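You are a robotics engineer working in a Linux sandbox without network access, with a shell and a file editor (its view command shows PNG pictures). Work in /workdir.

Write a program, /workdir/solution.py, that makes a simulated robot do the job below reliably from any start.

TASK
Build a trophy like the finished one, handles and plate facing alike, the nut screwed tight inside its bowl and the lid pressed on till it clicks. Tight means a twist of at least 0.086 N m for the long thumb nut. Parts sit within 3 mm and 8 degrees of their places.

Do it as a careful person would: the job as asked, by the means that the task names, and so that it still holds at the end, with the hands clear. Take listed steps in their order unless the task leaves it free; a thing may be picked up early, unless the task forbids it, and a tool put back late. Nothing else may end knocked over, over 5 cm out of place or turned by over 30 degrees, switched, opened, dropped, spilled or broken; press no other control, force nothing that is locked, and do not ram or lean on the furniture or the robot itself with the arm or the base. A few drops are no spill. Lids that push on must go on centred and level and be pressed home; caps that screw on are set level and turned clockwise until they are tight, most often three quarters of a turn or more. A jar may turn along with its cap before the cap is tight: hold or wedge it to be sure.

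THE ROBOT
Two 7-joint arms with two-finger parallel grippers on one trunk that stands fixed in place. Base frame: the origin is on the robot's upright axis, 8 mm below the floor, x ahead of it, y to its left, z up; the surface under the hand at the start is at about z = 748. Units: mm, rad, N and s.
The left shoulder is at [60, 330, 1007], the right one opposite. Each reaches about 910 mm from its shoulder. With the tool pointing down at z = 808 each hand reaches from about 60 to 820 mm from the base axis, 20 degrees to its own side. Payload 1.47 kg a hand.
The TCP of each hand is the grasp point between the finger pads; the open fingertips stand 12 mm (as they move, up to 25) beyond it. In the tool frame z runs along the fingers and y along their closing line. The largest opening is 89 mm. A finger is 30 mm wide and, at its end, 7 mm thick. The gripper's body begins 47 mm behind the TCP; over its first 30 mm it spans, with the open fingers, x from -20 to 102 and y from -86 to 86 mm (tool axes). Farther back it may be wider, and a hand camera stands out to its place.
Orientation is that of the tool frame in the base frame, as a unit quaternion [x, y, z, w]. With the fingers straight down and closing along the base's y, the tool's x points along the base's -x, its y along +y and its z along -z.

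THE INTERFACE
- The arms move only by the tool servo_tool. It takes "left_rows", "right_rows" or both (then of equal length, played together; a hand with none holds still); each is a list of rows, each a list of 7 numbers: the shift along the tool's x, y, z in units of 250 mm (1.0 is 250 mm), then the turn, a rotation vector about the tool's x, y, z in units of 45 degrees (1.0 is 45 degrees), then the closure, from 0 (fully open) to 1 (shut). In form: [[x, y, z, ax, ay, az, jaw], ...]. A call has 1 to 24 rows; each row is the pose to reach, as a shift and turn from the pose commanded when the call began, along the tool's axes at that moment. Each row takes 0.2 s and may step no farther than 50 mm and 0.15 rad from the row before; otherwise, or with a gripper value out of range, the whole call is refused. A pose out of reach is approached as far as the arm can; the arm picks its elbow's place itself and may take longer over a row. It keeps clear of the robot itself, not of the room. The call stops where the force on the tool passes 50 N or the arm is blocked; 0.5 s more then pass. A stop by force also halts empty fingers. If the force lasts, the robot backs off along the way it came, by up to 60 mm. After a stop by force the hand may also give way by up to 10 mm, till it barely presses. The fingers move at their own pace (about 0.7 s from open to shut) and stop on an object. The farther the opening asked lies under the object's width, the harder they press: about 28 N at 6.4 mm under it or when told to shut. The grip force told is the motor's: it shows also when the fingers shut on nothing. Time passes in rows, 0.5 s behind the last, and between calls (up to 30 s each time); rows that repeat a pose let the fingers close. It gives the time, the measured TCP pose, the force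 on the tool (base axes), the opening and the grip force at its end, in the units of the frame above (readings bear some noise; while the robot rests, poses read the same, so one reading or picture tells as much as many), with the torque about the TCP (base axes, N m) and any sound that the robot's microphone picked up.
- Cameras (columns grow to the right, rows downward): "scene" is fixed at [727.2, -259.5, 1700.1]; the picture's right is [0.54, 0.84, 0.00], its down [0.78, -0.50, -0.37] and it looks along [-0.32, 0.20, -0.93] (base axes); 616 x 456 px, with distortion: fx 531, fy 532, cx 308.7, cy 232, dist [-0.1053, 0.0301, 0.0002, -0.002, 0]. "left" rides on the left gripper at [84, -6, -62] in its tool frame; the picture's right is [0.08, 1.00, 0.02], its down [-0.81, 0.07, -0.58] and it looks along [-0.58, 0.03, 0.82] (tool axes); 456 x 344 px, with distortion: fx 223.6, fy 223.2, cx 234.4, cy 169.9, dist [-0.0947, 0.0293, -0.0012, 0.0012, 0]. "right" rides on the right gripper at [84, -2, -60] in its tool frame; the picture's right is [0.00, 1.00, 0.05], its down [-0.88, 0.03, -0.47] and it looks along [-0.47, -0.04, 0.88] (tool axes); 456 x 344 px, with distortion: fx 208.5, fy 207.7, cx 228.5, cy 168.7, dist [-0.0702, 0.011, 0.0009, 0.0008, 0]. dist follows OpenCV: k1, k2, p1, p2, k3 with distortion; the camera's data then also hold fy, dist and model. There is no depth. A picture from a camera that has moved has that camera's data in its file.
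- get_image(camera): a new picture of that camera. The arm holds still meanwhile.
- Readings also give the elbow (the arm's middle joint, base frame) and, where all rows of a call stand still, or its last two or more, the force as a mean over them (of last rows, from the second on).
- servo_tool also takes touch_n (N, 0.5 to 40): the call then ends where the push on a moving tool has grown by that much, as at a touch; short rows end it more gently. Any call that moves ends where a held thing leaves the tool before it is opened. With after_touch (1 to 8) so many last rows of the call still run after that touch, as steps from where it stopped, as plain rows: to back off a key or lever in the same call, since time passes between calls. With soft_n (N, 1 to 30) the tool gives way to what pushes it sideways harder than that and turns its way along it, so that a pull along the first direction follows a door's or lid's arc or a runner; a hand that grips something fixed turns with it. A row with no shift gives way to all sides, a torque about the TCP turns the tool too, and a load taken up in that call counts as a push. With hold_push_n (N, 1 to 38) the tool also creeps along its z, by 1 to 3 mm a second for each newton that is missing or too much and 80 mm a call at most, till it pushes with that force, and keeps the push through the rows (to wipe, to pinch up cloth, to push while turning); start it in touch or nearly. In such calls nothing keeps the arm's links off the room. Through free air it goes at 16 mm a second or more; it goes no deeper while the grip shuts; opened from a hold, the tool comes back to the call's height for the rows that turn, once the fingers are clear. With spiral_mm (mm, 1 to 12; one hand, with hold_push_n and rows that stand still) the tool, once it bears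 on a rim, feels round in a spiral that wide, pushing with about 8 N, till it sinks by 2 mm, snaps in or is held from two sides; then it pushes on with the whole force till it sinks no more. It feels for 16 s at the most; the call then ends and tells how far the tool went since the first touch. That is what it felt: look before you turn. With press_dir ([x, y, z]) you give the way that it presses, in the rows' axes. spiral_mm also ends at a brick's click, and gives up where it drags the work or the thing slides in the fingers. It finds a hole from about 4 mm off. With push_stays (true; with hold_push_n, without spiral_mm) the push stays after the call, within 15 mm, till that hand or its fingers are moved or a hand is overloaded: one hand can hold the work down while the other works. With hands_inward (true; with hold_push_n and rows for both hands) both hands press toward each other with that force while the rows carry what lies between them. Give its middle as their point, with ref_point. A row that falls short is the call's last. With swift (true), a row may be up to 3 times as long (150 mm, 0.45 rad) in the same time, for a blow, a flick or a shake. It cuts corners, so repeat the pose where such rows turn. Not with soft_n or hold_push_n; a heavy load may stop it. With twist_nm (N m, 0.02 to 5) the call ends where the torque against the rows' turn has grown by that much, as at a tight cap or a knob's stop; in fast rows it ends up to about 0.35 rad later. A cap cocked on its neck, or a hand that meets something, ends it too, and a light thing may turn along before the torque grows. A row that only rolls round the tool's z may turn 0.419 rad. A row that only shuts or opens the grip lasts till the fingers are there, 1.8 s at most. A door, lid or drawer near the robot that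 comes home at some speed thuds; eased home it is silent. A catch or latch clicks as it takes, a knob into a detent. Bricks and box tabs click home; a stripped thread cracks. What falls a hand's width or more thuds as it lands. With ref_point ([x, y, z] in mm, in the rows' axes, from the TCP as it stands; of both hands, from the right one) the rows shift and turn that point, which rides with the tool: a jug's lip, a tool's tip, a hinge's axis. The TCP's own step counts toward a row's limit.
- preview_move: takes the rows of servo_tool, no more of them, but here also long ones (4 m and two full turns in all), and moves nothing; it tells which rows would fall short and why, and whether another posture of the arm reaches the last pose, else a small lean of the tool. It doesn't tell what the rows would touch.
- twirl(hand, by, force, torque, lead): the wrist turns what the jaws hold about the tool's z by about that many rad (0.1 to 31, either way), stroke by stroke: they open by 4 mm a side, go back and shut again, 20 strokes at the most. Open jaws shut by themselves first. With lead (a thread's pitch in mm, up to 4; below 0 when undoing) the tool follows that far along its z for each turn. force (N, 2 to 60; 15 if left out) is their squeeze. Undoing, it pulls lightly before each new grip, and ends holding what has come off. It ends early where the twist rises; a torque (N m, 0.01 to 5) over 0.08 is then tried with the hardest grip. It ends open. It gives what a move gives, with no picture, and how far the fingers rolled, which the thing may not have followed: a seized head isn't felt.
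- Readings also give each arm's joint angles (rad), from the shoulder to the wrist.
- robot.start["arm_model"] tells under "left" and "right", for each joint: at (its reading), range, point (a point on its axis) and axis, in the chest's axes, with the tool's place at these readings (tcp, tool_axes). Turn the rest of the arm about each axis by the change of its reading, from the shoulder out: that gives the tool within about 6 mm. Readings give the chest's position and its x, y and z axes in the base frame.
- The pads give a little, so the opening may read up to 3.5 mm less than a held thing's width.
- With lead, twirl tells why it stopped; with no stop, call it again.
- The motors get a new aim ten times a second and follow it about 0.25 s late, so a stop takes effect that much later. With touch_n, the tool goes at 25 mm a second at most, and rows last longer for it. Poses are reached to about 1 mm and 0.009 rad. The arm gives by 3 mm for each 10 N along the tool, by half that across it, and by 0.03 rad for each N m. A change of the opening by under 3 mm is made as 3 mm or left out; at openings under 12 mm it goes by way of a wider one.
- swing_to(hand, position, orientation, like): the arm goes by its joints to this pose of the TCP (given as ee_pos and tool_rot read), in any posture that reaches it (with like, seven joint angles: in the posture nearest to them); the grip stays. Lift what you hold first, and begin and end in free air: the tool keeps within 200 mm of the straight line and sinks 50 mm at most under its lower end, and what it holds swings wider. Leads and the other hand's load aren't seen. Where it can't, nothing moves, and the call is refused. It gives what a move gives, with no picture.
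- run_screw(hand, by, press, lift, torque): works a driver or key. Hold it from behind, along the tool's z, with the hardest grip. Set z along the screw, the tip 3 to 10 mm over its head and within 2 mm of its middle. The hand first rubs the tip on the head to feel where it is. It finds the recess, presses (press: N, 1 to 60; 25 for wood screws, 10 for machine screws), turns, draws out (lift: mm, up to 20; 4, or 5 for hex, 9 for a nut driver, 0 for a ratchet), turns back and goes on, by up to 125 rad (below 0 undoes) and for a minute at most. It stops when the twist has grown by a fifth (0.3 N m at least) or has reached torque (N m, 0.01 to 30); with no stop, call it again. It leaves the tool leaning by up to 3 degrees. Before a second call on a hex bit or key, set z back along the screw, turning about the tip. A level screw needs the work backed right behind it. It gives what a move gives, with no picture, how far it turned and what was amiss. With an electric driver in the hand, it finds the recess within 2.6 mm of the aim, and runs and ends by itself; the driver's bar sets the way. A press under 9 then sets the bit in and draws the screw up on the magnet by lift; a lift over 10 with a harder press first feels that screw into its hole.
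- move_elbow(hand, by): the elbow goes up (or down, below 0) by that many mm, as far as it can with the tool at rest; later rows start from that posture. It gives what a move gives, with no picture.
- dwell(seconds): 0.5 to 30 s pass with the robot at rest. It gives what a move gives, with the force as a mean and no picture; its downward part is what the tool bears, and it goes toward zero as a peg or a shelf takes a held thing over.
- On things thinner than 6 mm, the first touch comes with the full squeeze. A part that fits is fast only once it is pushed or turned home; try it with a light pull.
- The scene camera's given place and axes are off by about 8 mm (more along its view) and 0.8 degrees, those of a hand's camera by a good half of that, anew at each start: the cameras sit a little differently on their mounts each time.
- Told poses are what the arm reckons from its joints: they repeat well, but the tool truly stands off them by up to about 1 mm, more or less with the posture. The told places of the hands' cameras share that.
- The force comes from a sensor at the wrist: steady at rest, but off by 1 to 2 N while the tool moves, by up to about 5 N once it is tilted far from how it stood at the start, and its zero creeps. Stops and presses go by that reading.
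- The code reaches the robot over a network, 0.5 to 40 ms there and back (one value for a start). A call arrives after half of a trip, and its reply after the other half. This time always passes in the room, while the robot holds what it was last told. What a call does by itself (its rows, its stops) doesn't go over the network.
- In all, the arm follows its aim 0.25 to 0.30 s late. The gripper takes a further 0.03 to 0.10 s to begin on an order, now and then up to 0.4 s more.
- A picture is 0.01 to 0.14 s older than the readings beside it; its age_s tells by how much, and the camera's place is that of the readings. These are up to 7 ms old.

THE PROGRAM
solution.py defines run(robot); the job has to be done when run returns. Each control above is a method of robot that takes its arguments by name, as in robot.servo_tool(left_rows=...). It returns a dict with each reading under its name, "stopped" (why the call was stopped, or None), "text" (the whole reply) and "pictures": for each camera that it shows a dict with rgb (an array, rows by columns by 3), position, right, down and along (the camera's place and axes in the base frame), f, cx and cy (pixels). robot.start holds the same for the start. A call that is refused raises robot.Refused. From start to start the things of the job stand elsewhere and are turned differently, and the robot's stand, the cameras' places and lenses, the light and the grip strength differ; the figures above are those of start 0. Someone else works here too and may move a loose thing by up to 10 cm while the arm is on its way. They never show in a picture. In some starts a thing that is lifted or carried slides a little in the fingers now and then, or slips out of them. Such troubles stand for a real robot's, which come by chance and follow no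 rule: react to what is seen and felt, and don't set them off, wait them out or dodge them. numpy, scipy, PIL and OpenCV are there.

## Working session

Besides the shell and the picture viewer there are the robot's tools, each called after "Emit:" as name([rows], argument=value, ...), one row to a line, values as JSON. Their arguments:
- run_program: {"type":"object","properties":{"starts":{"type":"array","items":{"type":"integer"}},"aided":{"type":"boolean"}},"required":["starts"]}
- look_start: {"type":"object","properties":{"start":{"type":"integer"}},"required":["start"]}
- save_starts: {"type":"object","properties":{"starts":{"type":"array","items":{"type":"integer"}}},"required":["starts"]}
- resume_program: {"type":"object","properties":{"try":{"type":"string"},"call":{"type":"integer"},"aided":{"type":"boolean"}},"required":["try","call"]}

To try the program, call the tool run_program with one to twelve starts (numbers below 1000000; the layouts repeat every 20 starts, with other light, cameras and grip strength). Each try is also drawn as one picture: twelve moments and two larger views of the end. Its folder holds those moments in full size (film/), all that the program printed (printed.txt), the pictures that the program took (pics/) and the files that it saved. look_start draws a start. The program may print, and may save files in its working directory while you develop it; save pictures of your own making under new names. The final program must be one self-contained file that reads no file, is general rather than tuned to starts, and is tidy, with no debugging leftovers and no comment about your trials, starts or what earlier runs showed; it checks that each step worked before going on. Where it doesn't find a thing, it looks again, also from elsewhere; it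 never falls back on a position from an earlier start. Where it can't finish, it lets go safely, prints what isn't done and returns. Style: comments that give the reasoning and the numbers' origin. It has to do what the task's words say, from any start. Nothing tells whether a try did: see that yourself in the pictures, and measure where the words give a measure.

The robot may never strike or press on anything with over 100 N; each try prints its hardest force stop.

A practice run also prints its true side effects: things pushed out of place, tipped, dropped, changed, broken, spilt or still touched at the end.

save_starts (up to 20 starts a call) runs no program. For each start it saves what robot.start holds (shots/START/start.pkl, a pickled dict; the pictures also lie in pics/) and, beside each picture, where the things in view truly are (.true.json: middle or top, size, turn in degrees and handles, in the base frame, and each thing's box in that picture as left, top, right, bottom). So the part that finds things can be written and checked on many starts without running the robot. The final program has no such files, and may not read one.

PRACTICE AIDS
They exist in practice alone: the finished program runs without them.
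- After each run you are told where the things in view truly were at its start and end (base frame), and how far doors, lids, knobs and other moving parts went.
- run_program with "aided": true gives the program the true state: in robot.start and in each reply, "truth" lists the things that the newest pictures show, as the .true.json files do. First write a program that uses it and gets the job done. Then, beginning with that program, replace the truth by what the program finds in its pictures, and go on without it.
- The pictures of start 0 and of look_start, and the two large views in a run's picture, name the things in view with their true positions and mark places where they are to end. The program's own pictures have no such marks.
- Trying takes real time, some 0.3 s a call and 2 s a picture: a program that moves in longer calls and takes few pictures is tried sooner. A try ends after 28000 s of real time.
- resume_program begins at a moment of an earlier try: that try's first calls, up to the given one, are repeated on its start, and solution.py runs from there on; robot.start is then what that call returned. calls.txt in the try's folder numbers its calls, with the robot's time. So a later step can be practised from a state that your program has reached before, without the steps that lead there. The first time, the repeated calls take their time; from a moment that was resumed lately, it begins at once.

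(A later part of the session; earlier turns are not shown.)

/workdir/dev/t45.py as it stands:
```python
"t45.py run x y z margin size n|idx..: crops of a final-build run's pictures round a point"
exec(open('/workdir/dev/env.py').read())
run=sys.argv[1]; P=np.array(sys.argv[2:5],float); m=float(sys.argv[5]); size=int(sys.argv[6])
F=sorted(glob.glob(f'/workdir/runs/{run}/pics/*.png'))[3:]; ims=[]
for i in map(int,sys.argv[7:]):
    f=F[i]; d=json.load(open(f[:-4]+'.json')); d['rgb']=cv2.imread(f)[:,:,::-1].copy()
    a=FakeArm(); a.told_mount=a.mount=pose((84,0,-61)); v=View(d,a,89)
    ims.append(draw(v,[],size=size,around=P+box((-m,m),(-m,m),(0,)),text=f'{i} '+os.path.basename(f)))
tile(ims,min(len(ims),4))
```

```bash
cd /workdir && export OMP_NUM_THREADS=1 OPENBLAS_NUM_THREADS=1; ls runs/038_start217/pics/*.png | tail -n +4 | awk '{print NR-1, $0}' | sed 's#runs/038_start217/pics/##' | sed -n 45,80p | tr '\n' ' '; cat dev/env.py
```

```text
44 239_left.png 45 245_right.png 46 249_right.png 47 253_right.png 48 257_right.png 49 264_right.png 50 274_right.png 51 278_right.png 52 302_right.png 53 305_right.png 54 314_left.png 55 316_left.png 56 318_left.png 57 320_left.png 58 322_left.png 59 324_left.png 60 328_right.png 61 330_right.png 62 332_right.png 63 334_right.png 64 336_right.png 65 338_right.png 66 342_right.png 67 345_right.png 68 350_left.png 69 352_left.png 70 354_left.png 71 356_left.png 72 358_left.png 73 360_left.png 74 363_right.png 75 365_right.png 76 368_right.png 77 370_right.png 78 372_right.png 79 374_right.png import sys,pickle,time,glob,os,json
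_d='/workdir/dev/'
for _f in sorted(glob.glob(_d+'p[0-9]_*.py'))+[_d+'trace.py']: exec(compile(open(_f).read(),_f,'exec'))
np.set_printoptions(suppress=True,precision=2,linewidth=200)
class FakeArm: pass
NAMES={'marble trophy base':'base','trophy plate':'plate','trophy plinth':'plinth','trophy collar':'collar','trophy column':'column','trophy stem':'stem','trophy bowl':'bowl','long thumb nut':'nut','star lid':'lid','finished trophy':'finished trophy','red trophy parts tray':'red tray','blue trophy parts tray':'blue tray'}
def truth_thing(t):
    n=NAMES[t['name']]; T=pose(t['centre'])@turn(Z*rad(t['yaw']))
    if t['tilt']>45: T=T@turn(Y*np.pi/2)
    return Thing(n,T@pose(-SHAPES[n].middle))
def load(run):
    S=pickle.load(open(run+'/shots.pkl','rb')); arms={}; truth={}
    for s in S:
        for t in s.get('truth') or []:
            if t['name'] in NAMES: truth.setdefault((t['name'],round(t['centre'][1]/50) if 'collar' in t['name'] else 0),truth_thing(t))
        h=s['cam']
        if h=='scene': continue
        if h not in arms:
            a=arms[h]=FakeArm(); a.name=h; a.told_mount=inv(s['T'][h])@told_pose(s['pic']); a.mount=a.told_mount.copy()
        s['v']=View(s['pic'],arms[h],s['width'][h])
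    return S,arms,list(truth.values())
def tile(ims,cols,name='/workdir/view/s.png'):
    h=max(i.shape[0] for i in ims); w=max(i.shape[1] for i in ims)
    ims=[cv2.copyMakeBorder(i,0,h-i.shape[0],0,w-i.shape[1],0) for i in ims]
    while len(ims)%cols: ims.append(ims[0]*0)
    cv2.imwrite(name,np.vstack([np.hstack(ims[i:i+cols]) for i in range(0,len(ims),cols)]))
def draw(v,things,size=None,around=None,sc=2,mask=None,text='',gamma=1):
    im=v.rgb[:,:,::-1].copy(); o=np.zeros(2); out=(int(im.shape[1]*sc),int(im.shape[0]*sc))
    if around is not None:
        p=v.project(around); c=(p.min(0)+p.max(0))/2; r=(p.max(0)-p.min(0)).max()/2+6; sc=size/2/r; o=c-r; out=(size,size)
    im=cv2.warpAffine(im,np.array([[sc,0,-o[0]*sc],[0,sc,-o[1]*sc]]),out,flags=cv2.INTER_CUBIC)
    im=(255*(im/255.)**gamma).astype(np.uint8)
    for t in things:
        for p in v.outline(t.looks,t.pose,[x for x in things if x is not t],mask)[1]:
            cv2.circle(im,tuple(np.int32((p-o)*sc*8)),8,(0,255,0),-1,cv2.LINE_AA,3)
    cv2.putText(im,text,(3,14),0,.5,(255,255,0),1)
    return im
def true_cal(S,arms,truth,names=('base','plinth','column','collar','bowl','plate'),verbose=False):
    "mounts from the true places"
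    T=[t for t in truth if t.name in names]
    for h,a in arms.items():
        V=[s['v'] for s in S if s['cam']==h and s['tag']=='cal']
        if not V: continue
        for reach in (6,5,4,3,2,2,1.5):
            A=[];B=[]
            for v in V:
                for t in T:
                    p,g,o,l=evidence(v,t.shape,t.pose,reach); A.append(-twist_terms(p,g,v.camera)); B.append(o)
            A=np.vstack(A);B=np.concatenate(B); x=np.linalg.solve(A.T@A+np.diag(1/np.square([4]*3+[.01]*3)),A.T@B)
            a.mount=a.mount@pose(x[:3])@turn(x[3:])
        D=inv(a.told_mount)@a.mount
        if verbose: print(h,D[:3,3],np.degrees(turn_of(D)))
def finger_views():
    V=[]
    for p,t,m in pickle.load(open('/workdir/dev/fingers.pkl','rb')):
        a=FakeArm(); a.told_mount,a.mount=t,m; v=View(p,a,88.8); v.tool=np.eye(4); V.append(v)
    return V
def load_cal(r,like=None):
    S,arms,truth=load(r); D=pickle.load(open('/workdir/dev/true_mounts.pkl','rb'))[like or r]
    for h,a in arms.items(): a.mount=a.told_mount@D[h]
    return S,arms,truth
def views(run,idx=None):
    S=pickle.load(open(f'/workdir/runs/{run}/views.pkl','rb')); V={}
    for i in (range(len(S)) if idx is None else idx):
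        s=S[i]; a=FakeArm(); a.hand=s['cam']; l=[x for x in S if x['cam']==s['cam']][-1]; a.told_mount,a.mount,a.wood=s['told'],(s if i>11 else l)['mount'],l['wood']
        v=V[i]=View(dict(s['pic'],rgb=cv2.imdecode(s['pic']['rgb'],1)),a,s['width']); v.raw=s['truth']; v.truth=[truth_thing(t) for t in s['truth'] if t['name'] in NAMES]
    return V
def nearest(v,name): return min([t for t in v.truth if t.name==name],key=lambda t:norm(t.middle-v.tool[:3,3]),default=None)
import re
def marks(run,tag): return [(int(m[1]),m[2]) for m in re.finditer(r'#(\d+) '+tag+r' <(\w+)',open(f'/workdir/runs/{run}/trace.txt').read())]
def builder_of(run,first=0,cache=True):
    "a Builder with the bench from a run's first survey"
    k=int(run.split('start')[1])%20
    class R: start=pickle.load(open(f'/workdir/shots/{k}/start.pkl','rb'))
    B=Builder(R); S=pickle.load(open(f'/workdir/runs/{run}/views.pkl','rb'))[first:first+12]; F=[];V=[]
    _DEV['truth']=[t for s in S for t in s['truth']]
    for a in B.arms:
        P=[dict(s['pic'],rgb=cv2.imdecode(s['pic']['rgb'],1)) for s in S if s['cam']==a.hand]
        a.told_mount=a.mount=[s for s in S if s['cam']==a.hand][0]['told']
        V+=[View(p,a,OPEN) for p in P]; F.append(View(dict(P[0],rgb=np.uint8(np.mean([p['rgb'] for p in P],0))),a,OPEN))
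    B.bench=Bench(F,V); B.views=V
    return B
def true_builder(k):
    sys.path.insert(0,'/workdir/dev'); from layouts import layout
    class R: start=pickle.load(open(f'/workdir/shots/{k}/start.pkl','rb'))
    B=Builder(R); T=[truth_thing(t) for t in layout(k) if t['name'] in NAMES]
    b=B.bench=Bench.__new__(Bench); b.base=[t for t in T if t.name=='base'][0]; b.table=b.base.pose[2,3]
    b.trays=sorted([t for t in T if 'tray' in t.name],key=lambda t:t.name)[::-1]; b.keep_out=[Thing('keep-out',pose([*t.middle[:2],b.table])) for t in T if 'fini' in t.name]
    b.parts=[t for t in T if t.name in DISTINCT]; b.settle(b.trays+b.parts); b.clutter=np.zeros((0,3)); b.felt=[]
    return B
```

```bash
cd /workdir && cat dev/p2_vision.py
```

```text
# ---------------------------------------------------------------------- pictures

class View:
    """One picture. A hand's camera sits at the tool's pose times the arm's mount."""

    def __init__(self, picture, arm, width):
        self.arm, self.width = arm, width
        self.tool = told_pose(picture) @ inv(arm.told_mount)
        # cx and cy count from the picture's corner, OpenCV from the first pixel's middle.
        lens = np.array([[picture["f"], 0, picture["cx"] - 0.5],
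                         [0, picture.get("fy", picture["f"]), picture["cy"] - 0.5], [0, 0, 1]])
        # Undoing the distortion spreads the picture, so it gets a margin of 20 pixels.
        self.lens = lens + np.outer((20, 20, 0), Z)
        rows, columns = picture["rgb"].shape[:2]
        u, v = cv2.initUndistortRectifyMap(lens, np.array(picture.get("dist", [0.0] * 5)), None,
                                           self.lens, (columns + 40, rows + 40), cv2.CV_32F)
        self.rgb = cv2.remap(picture["rgb"], u, v, cv2.INTER_CUBIC, None, cv2.BORDER_REPLICATE)
        # Slopes of the logarithm don't depend on exposure; the offset tames dark grain.
        level = np.log(self.rgb.astype(np.float32) + np.float32(0.3 * self.rgb.mean()))
        level = cv2.GaussianBlur(level, (0, 0), 0.6)
        self.slopes = [cv2.Sobel(level, -1, dx, 1 - dx, scale=1 / 8) for dx in (1, 0)]
        self.framed = (u > 2) & (u < columns - 3) & (v > 2) & (v < rows - 3)
        self.framed[[0, -1]] = self.framed[:, [0, -1]] = False
        hand = finger_pieces(width) + [PALM]
        self.open = self.framed & ~self.silhouette(hand, self.tool, 3)     # shows the room

    @property
    def camera(self):
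        return self.tool @ self.arm.mount

    @property
    def matrix(self):
        return self.lens @ inv(self.camera)[:3]

    def project(self, points):
        rays = moved(self.matrix, points)
        return rays[..., :2] / np.maximum(rays[..., 2:], 1.0)

    def silhouette(self, pieces, at, grown=0):
        mask = np.zeros(self.rgb.shape[:2], np.uint8)
        for piece in pieces:
            pixels = np.clip(self.project(moved(at, piece)), -3000, 3000)
            cv2.fillConvexPoly(mask, cv2.convexHull(np.int32(pixels * 8 + 0.5)), 1, shift=3)
        kernel = cv2.getStructuringElement(cv2.MORPH_ELLIPSE, (2 * abs(grown) + 1,) * 2)
        return (cv2.dilate if grown > 0 else cv2.erode)(mask, kernel) > 0

    def outline(self, shape, at, others=(), mask=None):
        """What shows of a shape's outline: its points, their pixels, the normals in the
        picture, the pixels along those per mm of shift, and each stretch's length."""
        eye = self.camera[:3, 3]
        points, stretch = shape.outline(moved(inv(at), eye))
        points, stretch = moved(at, points), stretch @ at[:3, :3].T
        across = unit(np.cross(stretch, points - eye))
        pixels, ahead, aside = self.project(np.array([points, points + stretch, points + across]))
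        normals = unit((ahead - pixels)[:, ::-1] * (1, -1))
        gain = across * ((aside - pixels) * normals).sum(1, keepdims=True)
        lengths = norm(ahead - pixels, axis=1)
        seen = lookup(self.open if mask is None else mask, pixels) & (lengths > 0.2)
        for other in others:
            if seen.any() and self.may_hide(other, points[seen]):
                back = inv(other.pose)
                seen[seen] = ~other.shape.hides(moved(back, points[seen]), moved(back, eye))
        return points[seen], pixels[seen], normals[seen], gain[seen], lengths[seen]

    def may_hide(self, thing, points):
        eye = self.camera[:3, 3]
        passing = norm(np.cross(unit(points - eye), thing.middle - eye), axis=1)
        return passing.min() < thing.shape.radius

    def nearest_edges(self, pixels, normals, reach):
        """Along each normal: the offset of the likeliest edge, and its clarity (0 to 1)."""
        steps = np.arange(-reach - 0.5, reach + 0.6, 0.5)
        lines = np.float32(pixels[:, None] + steps[:, None] * normals[:, None])
        dx, dy = (cv2.remap(slope, lines, None, cv2.INTER_CUBIC) for slope in self.slopes)
        nx, ny = normals.T[:, :, None, None]
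        across, along = norm(dx * nx + dy * ny, axis=2), norm(dx * ny - dy * nx, axis=2)
        before, here, after = across[:, :-2], across[:, 1:-1], across[:, 2:]
        clear = clarity(here, along[:, 1:-1]) * (here >= before) * (here > after)
        merit = clear * here ** 0.3 * np.exp(-(steps[1:-1] / reach) ** 2 * 1.5)
        best = np.arange(len(pixels)), merit.argmax(1)
        bend = np.minimum((before + after - 2 * here)[best], -1e-6)
        between = np.clip((before - after)[best] / (4 * bend), -0.25, 0.25)
        return steps[1:-1][best[1]] + between, clear[best]

    def edge_maps(self):
        """For 8 directions of the normal: the clarity of edges nearby, from 0 to 100."""
        maps = []
        for angle in np.arange(8) * np.pi / 8:
            across, along = (norm(self.slopes[0] * np.float32(np.cos(a))
                                  + self.slopes[1] * np.float32(np.sin(a)), axis=2)
                             for a in (angle, angle + np.pi / 2))
            maps.append(cv2.GaussianBlur(100 * clarity(across, along), (0, 0), 0.7))
        return np.uint8(maps)

    def uncovered(self, things):
        """Where the picture shows the room, but none of these things."""
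        pieces = [moved(thing.pose, piece) for thing in things for piece in thing.shape.pieces]
        return self.open & ~self.silhouette(pieces, pose(), 2)

    def scan(self, shape, at, shifts, weights):
        """For each shift of a shape: the tallies of outline on an edge and in view."""
        points, _, normals, gain, lengths = self.outline(shape, at, mask=np.ones((1, 1), bool))
        ends = np.cumsum(lengths)
        picked = np.searchsorted(ends, (np.arange(48) + 0.5) / 48 * ends[-1])
        directions = np.rint(heading(normals[picked].T) * 8 / np.pi).astype(np.int32) % 8
        rays = (np.float32(moved(self.matrix, points[picked]).T)[:, :, None]
                + np.float32(self.matrix[:, :3] @ shifts.T)[:, None])
        rows, columns = weights.shape
        u, v = (np.int32(np.clip(ray / np.maximum(rays[2], 1) + 0.5, 0, size - 1))
                for ray, size in zip(rays, (columns, rows)))
        pixels = v * columns + u
        seen = np.float32(weights.take(pixels))
        clear = self.edge_maps.take(pixels + directions[:, None] * weights.size) * seen / 100
        return tally_terms(gain[picked]) * np.float32(ends[-1] / 48) @ np.float32([clear, seen > 0])


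def told_pose(picture):
    axes = np.array([picture["right"], picture["down"], picture["along"]]).T
    return pose(picture["position"], Rotation.from_matrix(axes).as_matrix())


def lookup(image, pixels):
    """The image at the pixels, or at its border for those beyond it."""
    limit = image.shape[1] - 1, image.shape[0] - 1
    index = np.clip(pixels + 0.5, 0, limit).astype(int)
    return image[index[..., 1], index[..., 0]]


def clarity(across, along):
    """0 for grain and for edges over 27 degrees off the expected way, up to 1 for clear ones."""
    strength = np.maximum(across - 2 * along, 0) ** 2
    return strength / (strength + 0.02 ** 2)


def tally_terms(gain):
    """A tally sums an outline's length, and the same by the way that it faces."""
    doubled = 2 * heading(gain.T)
    return np.float32([np.ones(len(gain)), np.cos(doubled), np.sin(doubled)])


def worth(tally):
    """The length of an outline that faces all ways. Parallel lines alone are worth nothing,
    since every pencil and table edge has them."""
    return np.sqrt(np.maximum(tally[0] ** 2 - tally[1] ** 2 - tally[2] ** 2, 0))


# How far a fit may expect a pose to be off: shifts (mm), then turns (rad), in base axes.
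RESTING = (20, 20, 0.01, 1e-4, 1e-4, 0.5)
UPRIGHT = (20, 20, 5, 1e-4, 1e-4, 0.5)
PROPPED = (20, 20, 10, 0.3, 0.3, 0.5)
SEATED = (1, 1, 0.01, 1e-4, 1e-4, 0.1)
KNOWN = (0.15, 0.15, 0.01, 1e-4, 1e-4, 0.003)
HELD = (3, 0.1, 0.1, 1e-4, 0.003, 0.01)        # with y along the jaws' closing line


def evidence(view, shape, at, reach, others=(), mask=None):
    """Weighted equations for the shift of a shape's outline points, and the tallies of
    outline (pixels) that lies on an edge and that shows at all."""
    points, pixels, normals, gain, lengths = view.outline(shape, at, others, mask)
    if len(points) < 5:
        return np.zeros((0, 3)), np.zeros((0, 3)), np.zeros(0), np.zeros((2, 3))
    zoom = max(1, np.median(norm(gain, axis=1)) / 1.7)   # close up, the shapes' own errors show
    offsets, clear = view.nearest_edges(pixels, normals, round(reach * zoom))
    weights = np.sqrt(lengths * clear / (1 + (offsets / (0.3 * reach * zoom)) ** 2)) / zoom
    matched = lengths * clear / (1 + (offsets / (1.2 * zoom)) ** 4)
    tallies = [matched, lengths] @ tally_terms(gain).T
    return points, gain * weights[:, None], offsets * weights, tallies


def twist_terms(points, gain, frame):
    """The equations' terms for a shift and a turn along the axes of a frame."""
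    return np.hstack([gain @ frame[:3, :3], np.cross(points - frame[:3, 3], gain) @ frame[:3, :3]])


def nudged(at, frame, step):
    return frame @ pose(step[:3]) @ turn(step[3:]) @ inv(frame) @ at


def fit(thing, views, give=RESTING, reaches=(4, 3, 2, 2), others=(), axes=np.eye(3)):
    """Moves a thing until its outline lies on the pictures' edges; returns it."""
    stiffness, total = 1 / np.square(give), np.zeros(6)
    for reach in reaches:
        frame = pose(thing.middle, axes)
        points, gain, offsets, tallies = zip(*(
            evidence(view, thing.looks, thing.pose, reach, others) for view in views))
        terms = twist_terms(np.vstack(points), np.vstack(gain), frame)
        step = np.linalg.solve(terms.T @ terms + np.diag(stiffness),
                               terms.T @ np.concatenate(offsets) - stiffness * total)
        if thing.name not in PERIOD:                 # a round thing's spin doesn't show
            axis = thing.pose[:3, 2] @ axes
            step[3:] -= axis * (axis @ step[3:])
        thing.pose, total = nudged(thing.pose, frame, step), total + step
        matched, shown = sum(tallies)
        thing.share = matched[0] / (shown[0] + 10)   # a few pixels alone prove nothing
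        thing.support = worth(matched) / (worth(shown) + 10)
    return thing


def fit_turned(name, at, views, give, others):
    """The fit of an upright thing at a place, however it may be turned there. The gleam on
    a thin handle gives false fits to both sides, so neighbouring turns vote together."""
    turns = [at @ turn(angle * Z) for angle in np.arange(0, PERIOD.get(name, 0.01), rad(1.5))]
    supports = [fit(Thing(name, turned), views, give, (2,), others).support for turned in turns]
    best = gaussian_filter1d(supports, 2, mode="wrap").argmax()
    return fit(Thing(name, turns[best]), views, give, (3, 2, 2), others)


def seeing(views, point, count):
    """The nearest views that show a point."""
    showing = [view for view in views if lookup(view.open, view.project(point))]
    return sorted(showing, key=lambda view: norm(view.camera[:3, 3] - point))[:count]


def colours(view, points):
    """The logarithm of the colour at points, relative to the table's wood; NaN if hidden."""
    pixels = view.project(points)
    colour = np.log(lookup(view.rgb, pixels) + 8.0) - view.arm.wood
    return np.where(lookup(view.open, pixels)[..., None], colour, np.nan)


def lightness(view, points):
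    return np.nan_to_num(colours(view, points)).mean(-1)


def typical(samples):
    """The median of what isn't NaN; NaN where nothing was seen."""
    return np.ma.median(np.ma.masked_invalid(samples), 0).filled(np.nan)


# The least and the most blueness (blue over green) and lightness, as colours() counts
# them, with room to spare for glare.
TINTS = {"plinth": ((-0.15, -3), (0.7, 0.1)), "column": ((0.4, -2), (2.5, 0.5)),
         "nut": ((-0.05, -0.45), (0.7, 1.5)),
         **dict.fromkeys(("plate", "collar", "stem", "bowl", "lid"), ((-3, -3), (0.0, 1.5)))}


def likeness(thing, views):
    """The support of the outline, lessened where the colour inside it is wrong."""
    inside = (thing.corners + thing.middle) / 2
    _, green, blue = np.nan_to_num(typical(np.vstack([colours(view, inside) for view in views])))
    tint = np.array([blue - green, green])
    return thing.support / (1 + 4 * norm(tint - np.clip(tint, *TINTS.get(thing.name, (-3, 3)))))


def search(name, views, spots, rests, others=(), give=RESTING, shape=None):
    """The 25 likeliest poses of a thing that rests on one of the spots, the best first."""
    # Edges where other things stand count half: they may well be theirs.
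    weights = {view: np.float32(0.5) * view.open * (1 + np.uint8(view.uncovered(others)))
               for view in views}
    scores, ways = np.zeros(len(spots)), np.zeros(len(spots), int)
    tiles = (spots - spots.min(0, initial=1e4))[:, :2] // 160 @ (1000, 1)
    for tile in np.unique(tiles):                 # an outline hardly changes within a tile
        members = np.flatnonzero(tiles == tile)
        centre = spots[members].mean(0)
        nearest = seeing(views, centre, 12)
        for way, rest in enumerate(rests if nearest else ()):
            thing = Thing(name, pose(centre) @ rest, shape)
            matched, shown = map(worth, sum(
                view.scan(thing.looks, thing.pose, spots[members] - centre, weights[view])
                for view in nearest))
            score = matched / (shown + 0.2 * shown.max() + 20)
            better = score > scores[members]
            scores[members[better]], ways[members[better]] = score[better], way
    found = []
    while len(found) < 25 and scores.any():
        best = scores.argmax()
        scores[norm((spots - spots[best])[:, :2], axis=1) < 7] = 0
        thing = Thing(name, pose(spots[best]) @ rests[ways[best]], shape)
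        nearest = seeing(views, spots[best], 8)
        if nearest:
            thing.support = likeness(fit(thing, nearest, give, others=others), nearest)
            thing.support *= min(len(nearest), 3) / min(len(views), 3)   # one view may deceive
            found.append(thing)
    return sorted(found, key=lambda thing: -thing.support)
```

```bash
cd /workdir && export OMP_NUM_THREADS=1 OPENBLAS_NUM_THREADS=1; python3 dev/t45.py 038_start217 520 -473 763 60 320 52 53 60 61 63 65 66 67
```

```text
(no output)
```

View /workdir/view/s.png

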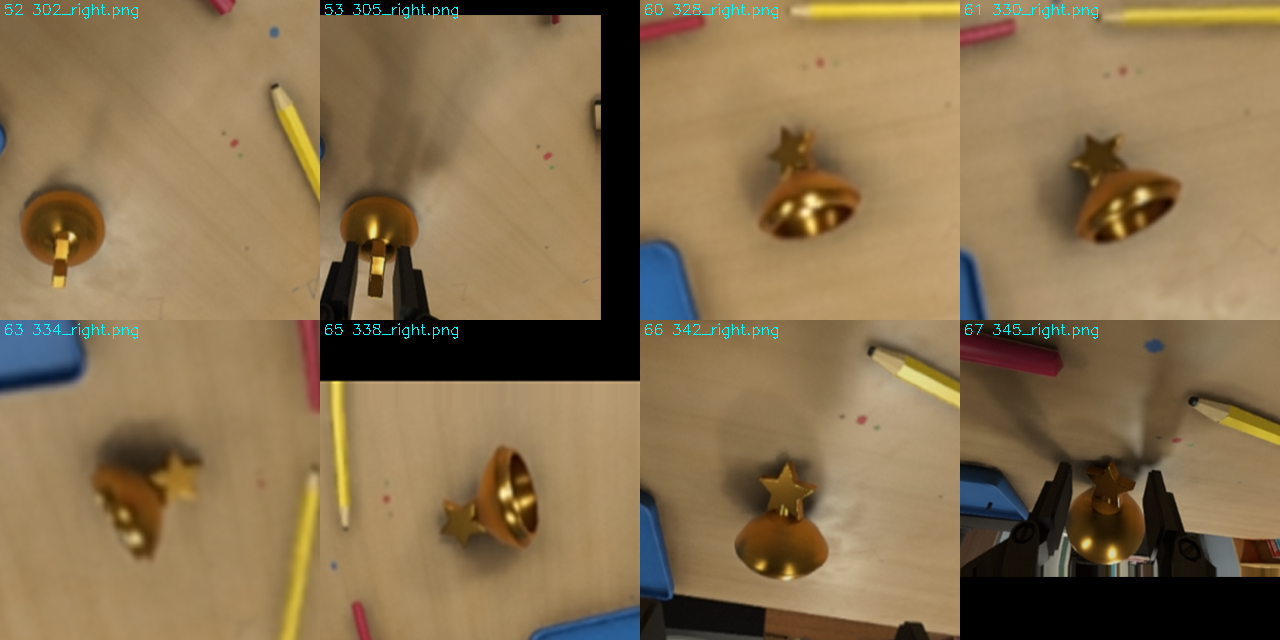

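```bash
cd /workdir && sed -n 95,308p dev/p1_geom.py
```

```text
        beyond = [self.distance(points + a * left + b * right) < 0
                  for a, b in ((0.3, -0.1), (-0.1, 0.3), (0.3, 0.3))]
        return samples[:, ~(beyond[0] | beyond[1]) | beyond[2]].copy()

    def skin(self):
        """Points about 3 mm apart along the corners and diagonals of all faces."""
        points = np.vstack([np.linspace(a, b, 2 + int(norm(b - a) / 3))
                            for hull in self.hulls for face in hull.points[hull.simplices]
                            for a, b in itertools.combinations(face, 2)])
        return points[np.unique(points // 2, axis=0, return_index=True)[1]]

    def outline(self, eye):
        """The creases and silhouettes that the eye sees, as points and stretches."""
        points, stretch, left, right = self.edges
        sight = eye - points
        front_left, front_right = (left * sight).sum(1) > 0, (right * sight).sum(1) > 0
        crease = (left * right).sum(1) < 0.77                  # bent by over 40 degrees
        drawn = np.flatnonzero((front_left != front_right) | (crease & front_left))
        drawn = drawn[~self.hides(points[drawn], eye)]
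        # On a round surface the facets' edges zigzag; its true silhouette doesn't.
        along = unit(np.cross((left + right)[drawn], sight[drawn]))
        smooth = along * (along * stretch[drawn]).sum(1, keepdims=True)
        return points[drawn], np.where(crease[drawn, None], stretch[drawn], smooth)

    def over_faces(self, points):
        return np.float32(points) @ self.planes[:, :3].T + self.planes[:, 3]

    def hides(self, points, eye, grown=-0.15):
        """Which points' lines of sight pass through the body."""
        start = self.over_faces(points) - np.float32(grown)
        fall = start - (self.over_faces(eye) - np.float32(grown))
        crossing = start / np.where(fall == 0, np.float32(-1e-6), fall)
        enters = np.maximum.reduceat(np.where(fall > 0, crossing, 0), self.first_plane, 1)
        leaves = np.minimum.reduceat(np.where(fall > 0, 1, crossing), self.first_plane, 1)
        return (enters < leaves).any(1)

    def distance(self, points):
        """How far points lie outside the body; an underestimate beyond its corners."""
        return np.maximum.reduceat(self.over_faces(points), self.first_plane, 1).min(1)


def box(xs, ys, zs):
    return np.array(list(itertools.product(xs, ys, zs)), float)


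def revolved(profile, facets=32):
    """The corners of a profile of (radius, height) pairs turned about z."""
    angles = np.arange(facets) * 2 * np.pi / facets
    return np.array([(r * np.cos(a), r * np.sin(a), z) for r, z in profile for a in angles])


def slab(outline, thickness):
    """The corners of an outline of (x, z) pairs given a thickness along y."""
    return np.array([(x, y, z) for x, z in outline for y in (-thickness / 2, thickness / 2)])


def mirrored(pieces, axis=X):
    return pieces + [piece * (1 - 2 * axis) for piece in pieces]


def star(outer, inner, height, thickness):
    def corner(k):
        radius = inner if k % 2 else outer
        return radius * np.sin(k * np.pi / 5), height + radius * np.cos(k * np.pi / 5)
    return [slab([corner(k - 1), corner(k), corner(k + 1), (0, height)], thickness)
            for k in range(0, 10, 2)]


# Sizes are measured in rectified close-ups. A part's origin is the middle of its foot.
TRAY_FLOOR = 4.0
BASE_TOP = 30.0
ROD = np.array([0.0, 14.0, 0.0])        # the rod's axis on the base
ROD_TOP = 148.7
SLOT = np.array([0.0, -43.0, BASE_TOP])  # where the plate stands, its lettering toward -y
HOLDER = np.array([45, 42, TRAY_FLOOR])  # the red tray has the same two posts for it
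POST_HEIGHT = 16.0
HOLE = 3.7

POSTS = mirrored([box((26, 36), (-4.8, 4.8), (0, POST_HEIGHT))])
HANDLE = [slab(outline, 3.2) for outline in (
    [(26, 12), (25, 15), (42, 18), (41, 21)],
    [(42, 18), (41, 21), (44.6, 21), (44.6, 32), (41, 32)],
    [(44.6, 32), (41, 32), (41, 35), (29, 33), (29, 30)])]
TRAY_CORNER = np.array([(x, y, z) for z in (1, 13.5) for x, y in (
    (100.2, 73), (103.2, 73), (101, 81), (93, 83.2), (93, 80.2))])
RIMS = (mirrored([box((100.2, 103.2), (-73, 73), (1, 13.5))])
        + mirrored([box((-93, 93), (80.2, 83.2), (1, 13.5))] + mirrored([TRAY_CORNER]), Y))
SHAPES = {
    "blue tray": Shape(RIMS, spacing=8, shortest_edge=50),
    "red tray": Shape([*RIMS, *(HOLDER + POSTS)], spacing=8, shortest_edge=50),
    "base": Shape([box((-45, 45), (-55, 55), (0, BASE_TOP)),
                   ROD + revolved([(2.6, BASE_TOP), (2.6, 132)], 12),
                   ROD + revolved([(3, 132), (3, ROD_TOP)], 12), *(SLOT + POSTS)], spacing=3.5),
    "holder": Shape(POSTS),
    "plate": Shape([box((-30.5, 30.5), (-1.5, 1.5), (0, 32))]),
    "plinth": Shape([box((-26.5, 26.5), (-26.5, 26.5), (0, 14))], [(HOLE, 14, 1), (HOLE, 0, -1)]),
    "collar": Shape([revolved([(20.4, 0), (21, 4), (20.1, 8)])], [(HOLE, 8, 1), (HOLE, 0, -1)]),
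    "column": Shape([revolved([(15.6, 0), (15.6, 42)])], [(HOLE, 42, 1), (HOLE, 0, -1)]),
    "stem": Shape([revolved([(16.7, 0), (16.2, 2), (7, 9.5)]),
                   revolved([(6.5, 9), (10.3, 14.5), (7.5, 19)], 16),
                   revolved([(7.5, 18.5), (12.1, 24)])], [(HOLE, 24, 1), (HOLE, 0, -1)]),
    "bowl": Shape([revolved([(11, 0), (17, 5), (23, 12), (27, 21), (29, 36)])]
                  + mirrored(HANDLE), [(26.5, 36, 1), (HOLE, 0, -1)]),
    "nut": Shape([revolved([(8, 0), (8, 40)], 20)], spacing=2),
    "lid": Shape([revolved([(25.5, 0), (25.5, 5)]),
                  revolved([(28.7, 5), (25.5, 12), (18.5, 20), (7, 28)])] + star(17.5, 8, 43.5, 7)),
}

# The finished trophy from the bottom up, with the height of each part's foot. The nut
# bears on the bowl's 11 mm floor, and the lid's 5 mm spigot goes down inside the bowl.
STACK = [("plinth", 30), ("collar", 44), ("column", 52), ("collar", 94), ("stem", 102),
         ("bowl", 126), ("nut", 137), ("lid", 156.5)]
PLACES = [("plate", pose(SLOT))] + [(name, pose(ROD + height * Z)) for name, height in STACK]
# The finished trophy is known by its round parts, and kept clear of however it is turned.
SHAPES["finished trophy"] = Shape([piece + height * Z for name, height in STACK[1:] if name != "nut"
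                                   for piece in SHAPES[name].pieces if len(piece) > 16], spacing=4)
SHAPES["keep-out"] = Shape([revolved([(83, 0), (83, 30), (66, 62)]),
                            revolved([(46, 0), (46, 165), (18, 220)])])

# A lying nut's flanks mirror the table. What shows is the band within 45 degrees of its top.
NUT_GLEAM = Shape([revolved([(5.8, 0.3), (5.8, 39.7)], 16) - 2.3 * X], spacing=2)

# The turn about its own z after which a thing has the same outline; the rest are round.
PERIOD = {"base": 2 * np.pi, "plinth": np.pi / 2,
          **dict.fromkeys(("red tray", "blue tray", "holder", "plate", "bowl", "lid"), np.pi)}
# How things lie when they don't stand upright, as turns in degrees; 61 is against a peg.
FALLEN = {"nut": [90 * Y], "column": [90 * Y], "stem": [104 * Y, 180 * Y],
          "plate": [90 * X, 61 * X], "lid": [115 * X]}


def grounded(shape, lean):
    """A shape's pose when it is turned like lean and rests with its middle over the origin."""
    leaning = pose(axes=lean[:3, :3]) @ pose(-shape.middle)
    return pose(-moved(leaning, shape.corners)[:, 2].min() * Z) @ leaning


def resting_poses(name, fallen=False):
    """The ways that a thing can rest at the origin, with their ends about 4 mm apart."""
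    poses = []
    for lean in [0 * X] + (FALLEN.get(name, []) if fallen else []):
        rest = grounded(SHAPES[name], turn(rad(lean)))
        period = 2 * np.pi if 0 < norm(lean) < 180 else PERIOD.get(name, 0)
        count = 1 + int(period * norm(moved(rest, SHAPES[name].corners)[:, :2], axis=1).max() / 4)
        poses += [turn(k * period / count * Z) @ rest for k in range(count)]
    return poses


OPEN = 89.0
PALM = box((-25, 25), (-45, 45), (-77, -47))


def fingertip(width):
    """How far the tips stand beyond the TCP: they swing on 55 mm links, 12 mm when open."""
    return np.sqrt(55 ** 2 - (width / 2 - 9) ** 2) - 30.0


def finger_pieces(width):
    """Both fingers from the tips back, and the links that they swing on."""
    y, z = width / 2, fingertip(width)
    return mirrored([
        box((-15, 15), (y, y + 7), (z - 24, z)),
        box((-15, 15), (y, y + 11), (z - 40, z - 24)),
        np.vstack([box((-14, 14), (y + 3, y + 18), (z - 38,)),
                   box((-14, 14), (y + 3, y + 38), (z - 58, z - 68))]),
        np.vstack([box((-18, 18), (y + 3, y + 38), (z - 60,)), box((-18, 18), (12, 46), (-91,))]),
    ], Y)


class OpenFingers:
    """The silhouette of the open fingers as the hand's own camera sees it."""

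    @staticmethod
    def outline(_eye):
        corners = OPEN / 2 * Y + [(-15, 0.4, -24), (-15, 0.4, 11), (11, 0.4, 11), (14, 2.5, 11),
                                  (14, 8.2, 11), (14, 8.2, -4), (14, 9.2, -6), (14, 9.2, -28)]
        ends = np.array(mirrored([np.vstack([
            np.linspace(a, b, round(norm(b - a)), endpoint=False)
            for a, b in zip(corners, corners[1:])])], Y))
        return np.vstack(ends[:, 1:] + ends[:, :-1]) / 2, np.vstack(np.diff(ends, axis=1))


class Thing:
    """A shape at a pose in the base frame. After a fit, share is how much of its outline
    lies on edges; support is the same, with no credit for lines that all run one way."""

    def __init__(self, name, at, shape=None):
        self.name, self.shape, self.pose = name, shape or SHAPES[name], at
        self.share = self.support = 0.0

    def half_turn(self, axis):
        """Half a turn about one of its own axes through its middle."""
        return pose(self.shape.middle) @ turn(np.pi * axis) @ pose(-self.shape.middle)

    @property
    def looks(self):
        return NUT_GLEAM if self.name == "nut" and self.pose[2, 0] < -0.9 else self.shape

    @property
    def upright(self):
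        return self.pose[2, 2] > 0.9

    @property
    def middle(self):
        return moved(self.pose, self.shape.middle)

    @property
    def corners(self):
        return moved(self.pose, self.shape.corners)

    def distance(self, points):
        return self.shape.distance(moved(inv(self.pose), points))
```

Emit:
save_starts(starts=[217])

```text
shots/217: start.pkl, pics/000_scene.true.json, pics/000_right.true.json, pics/000_left.true.json
```

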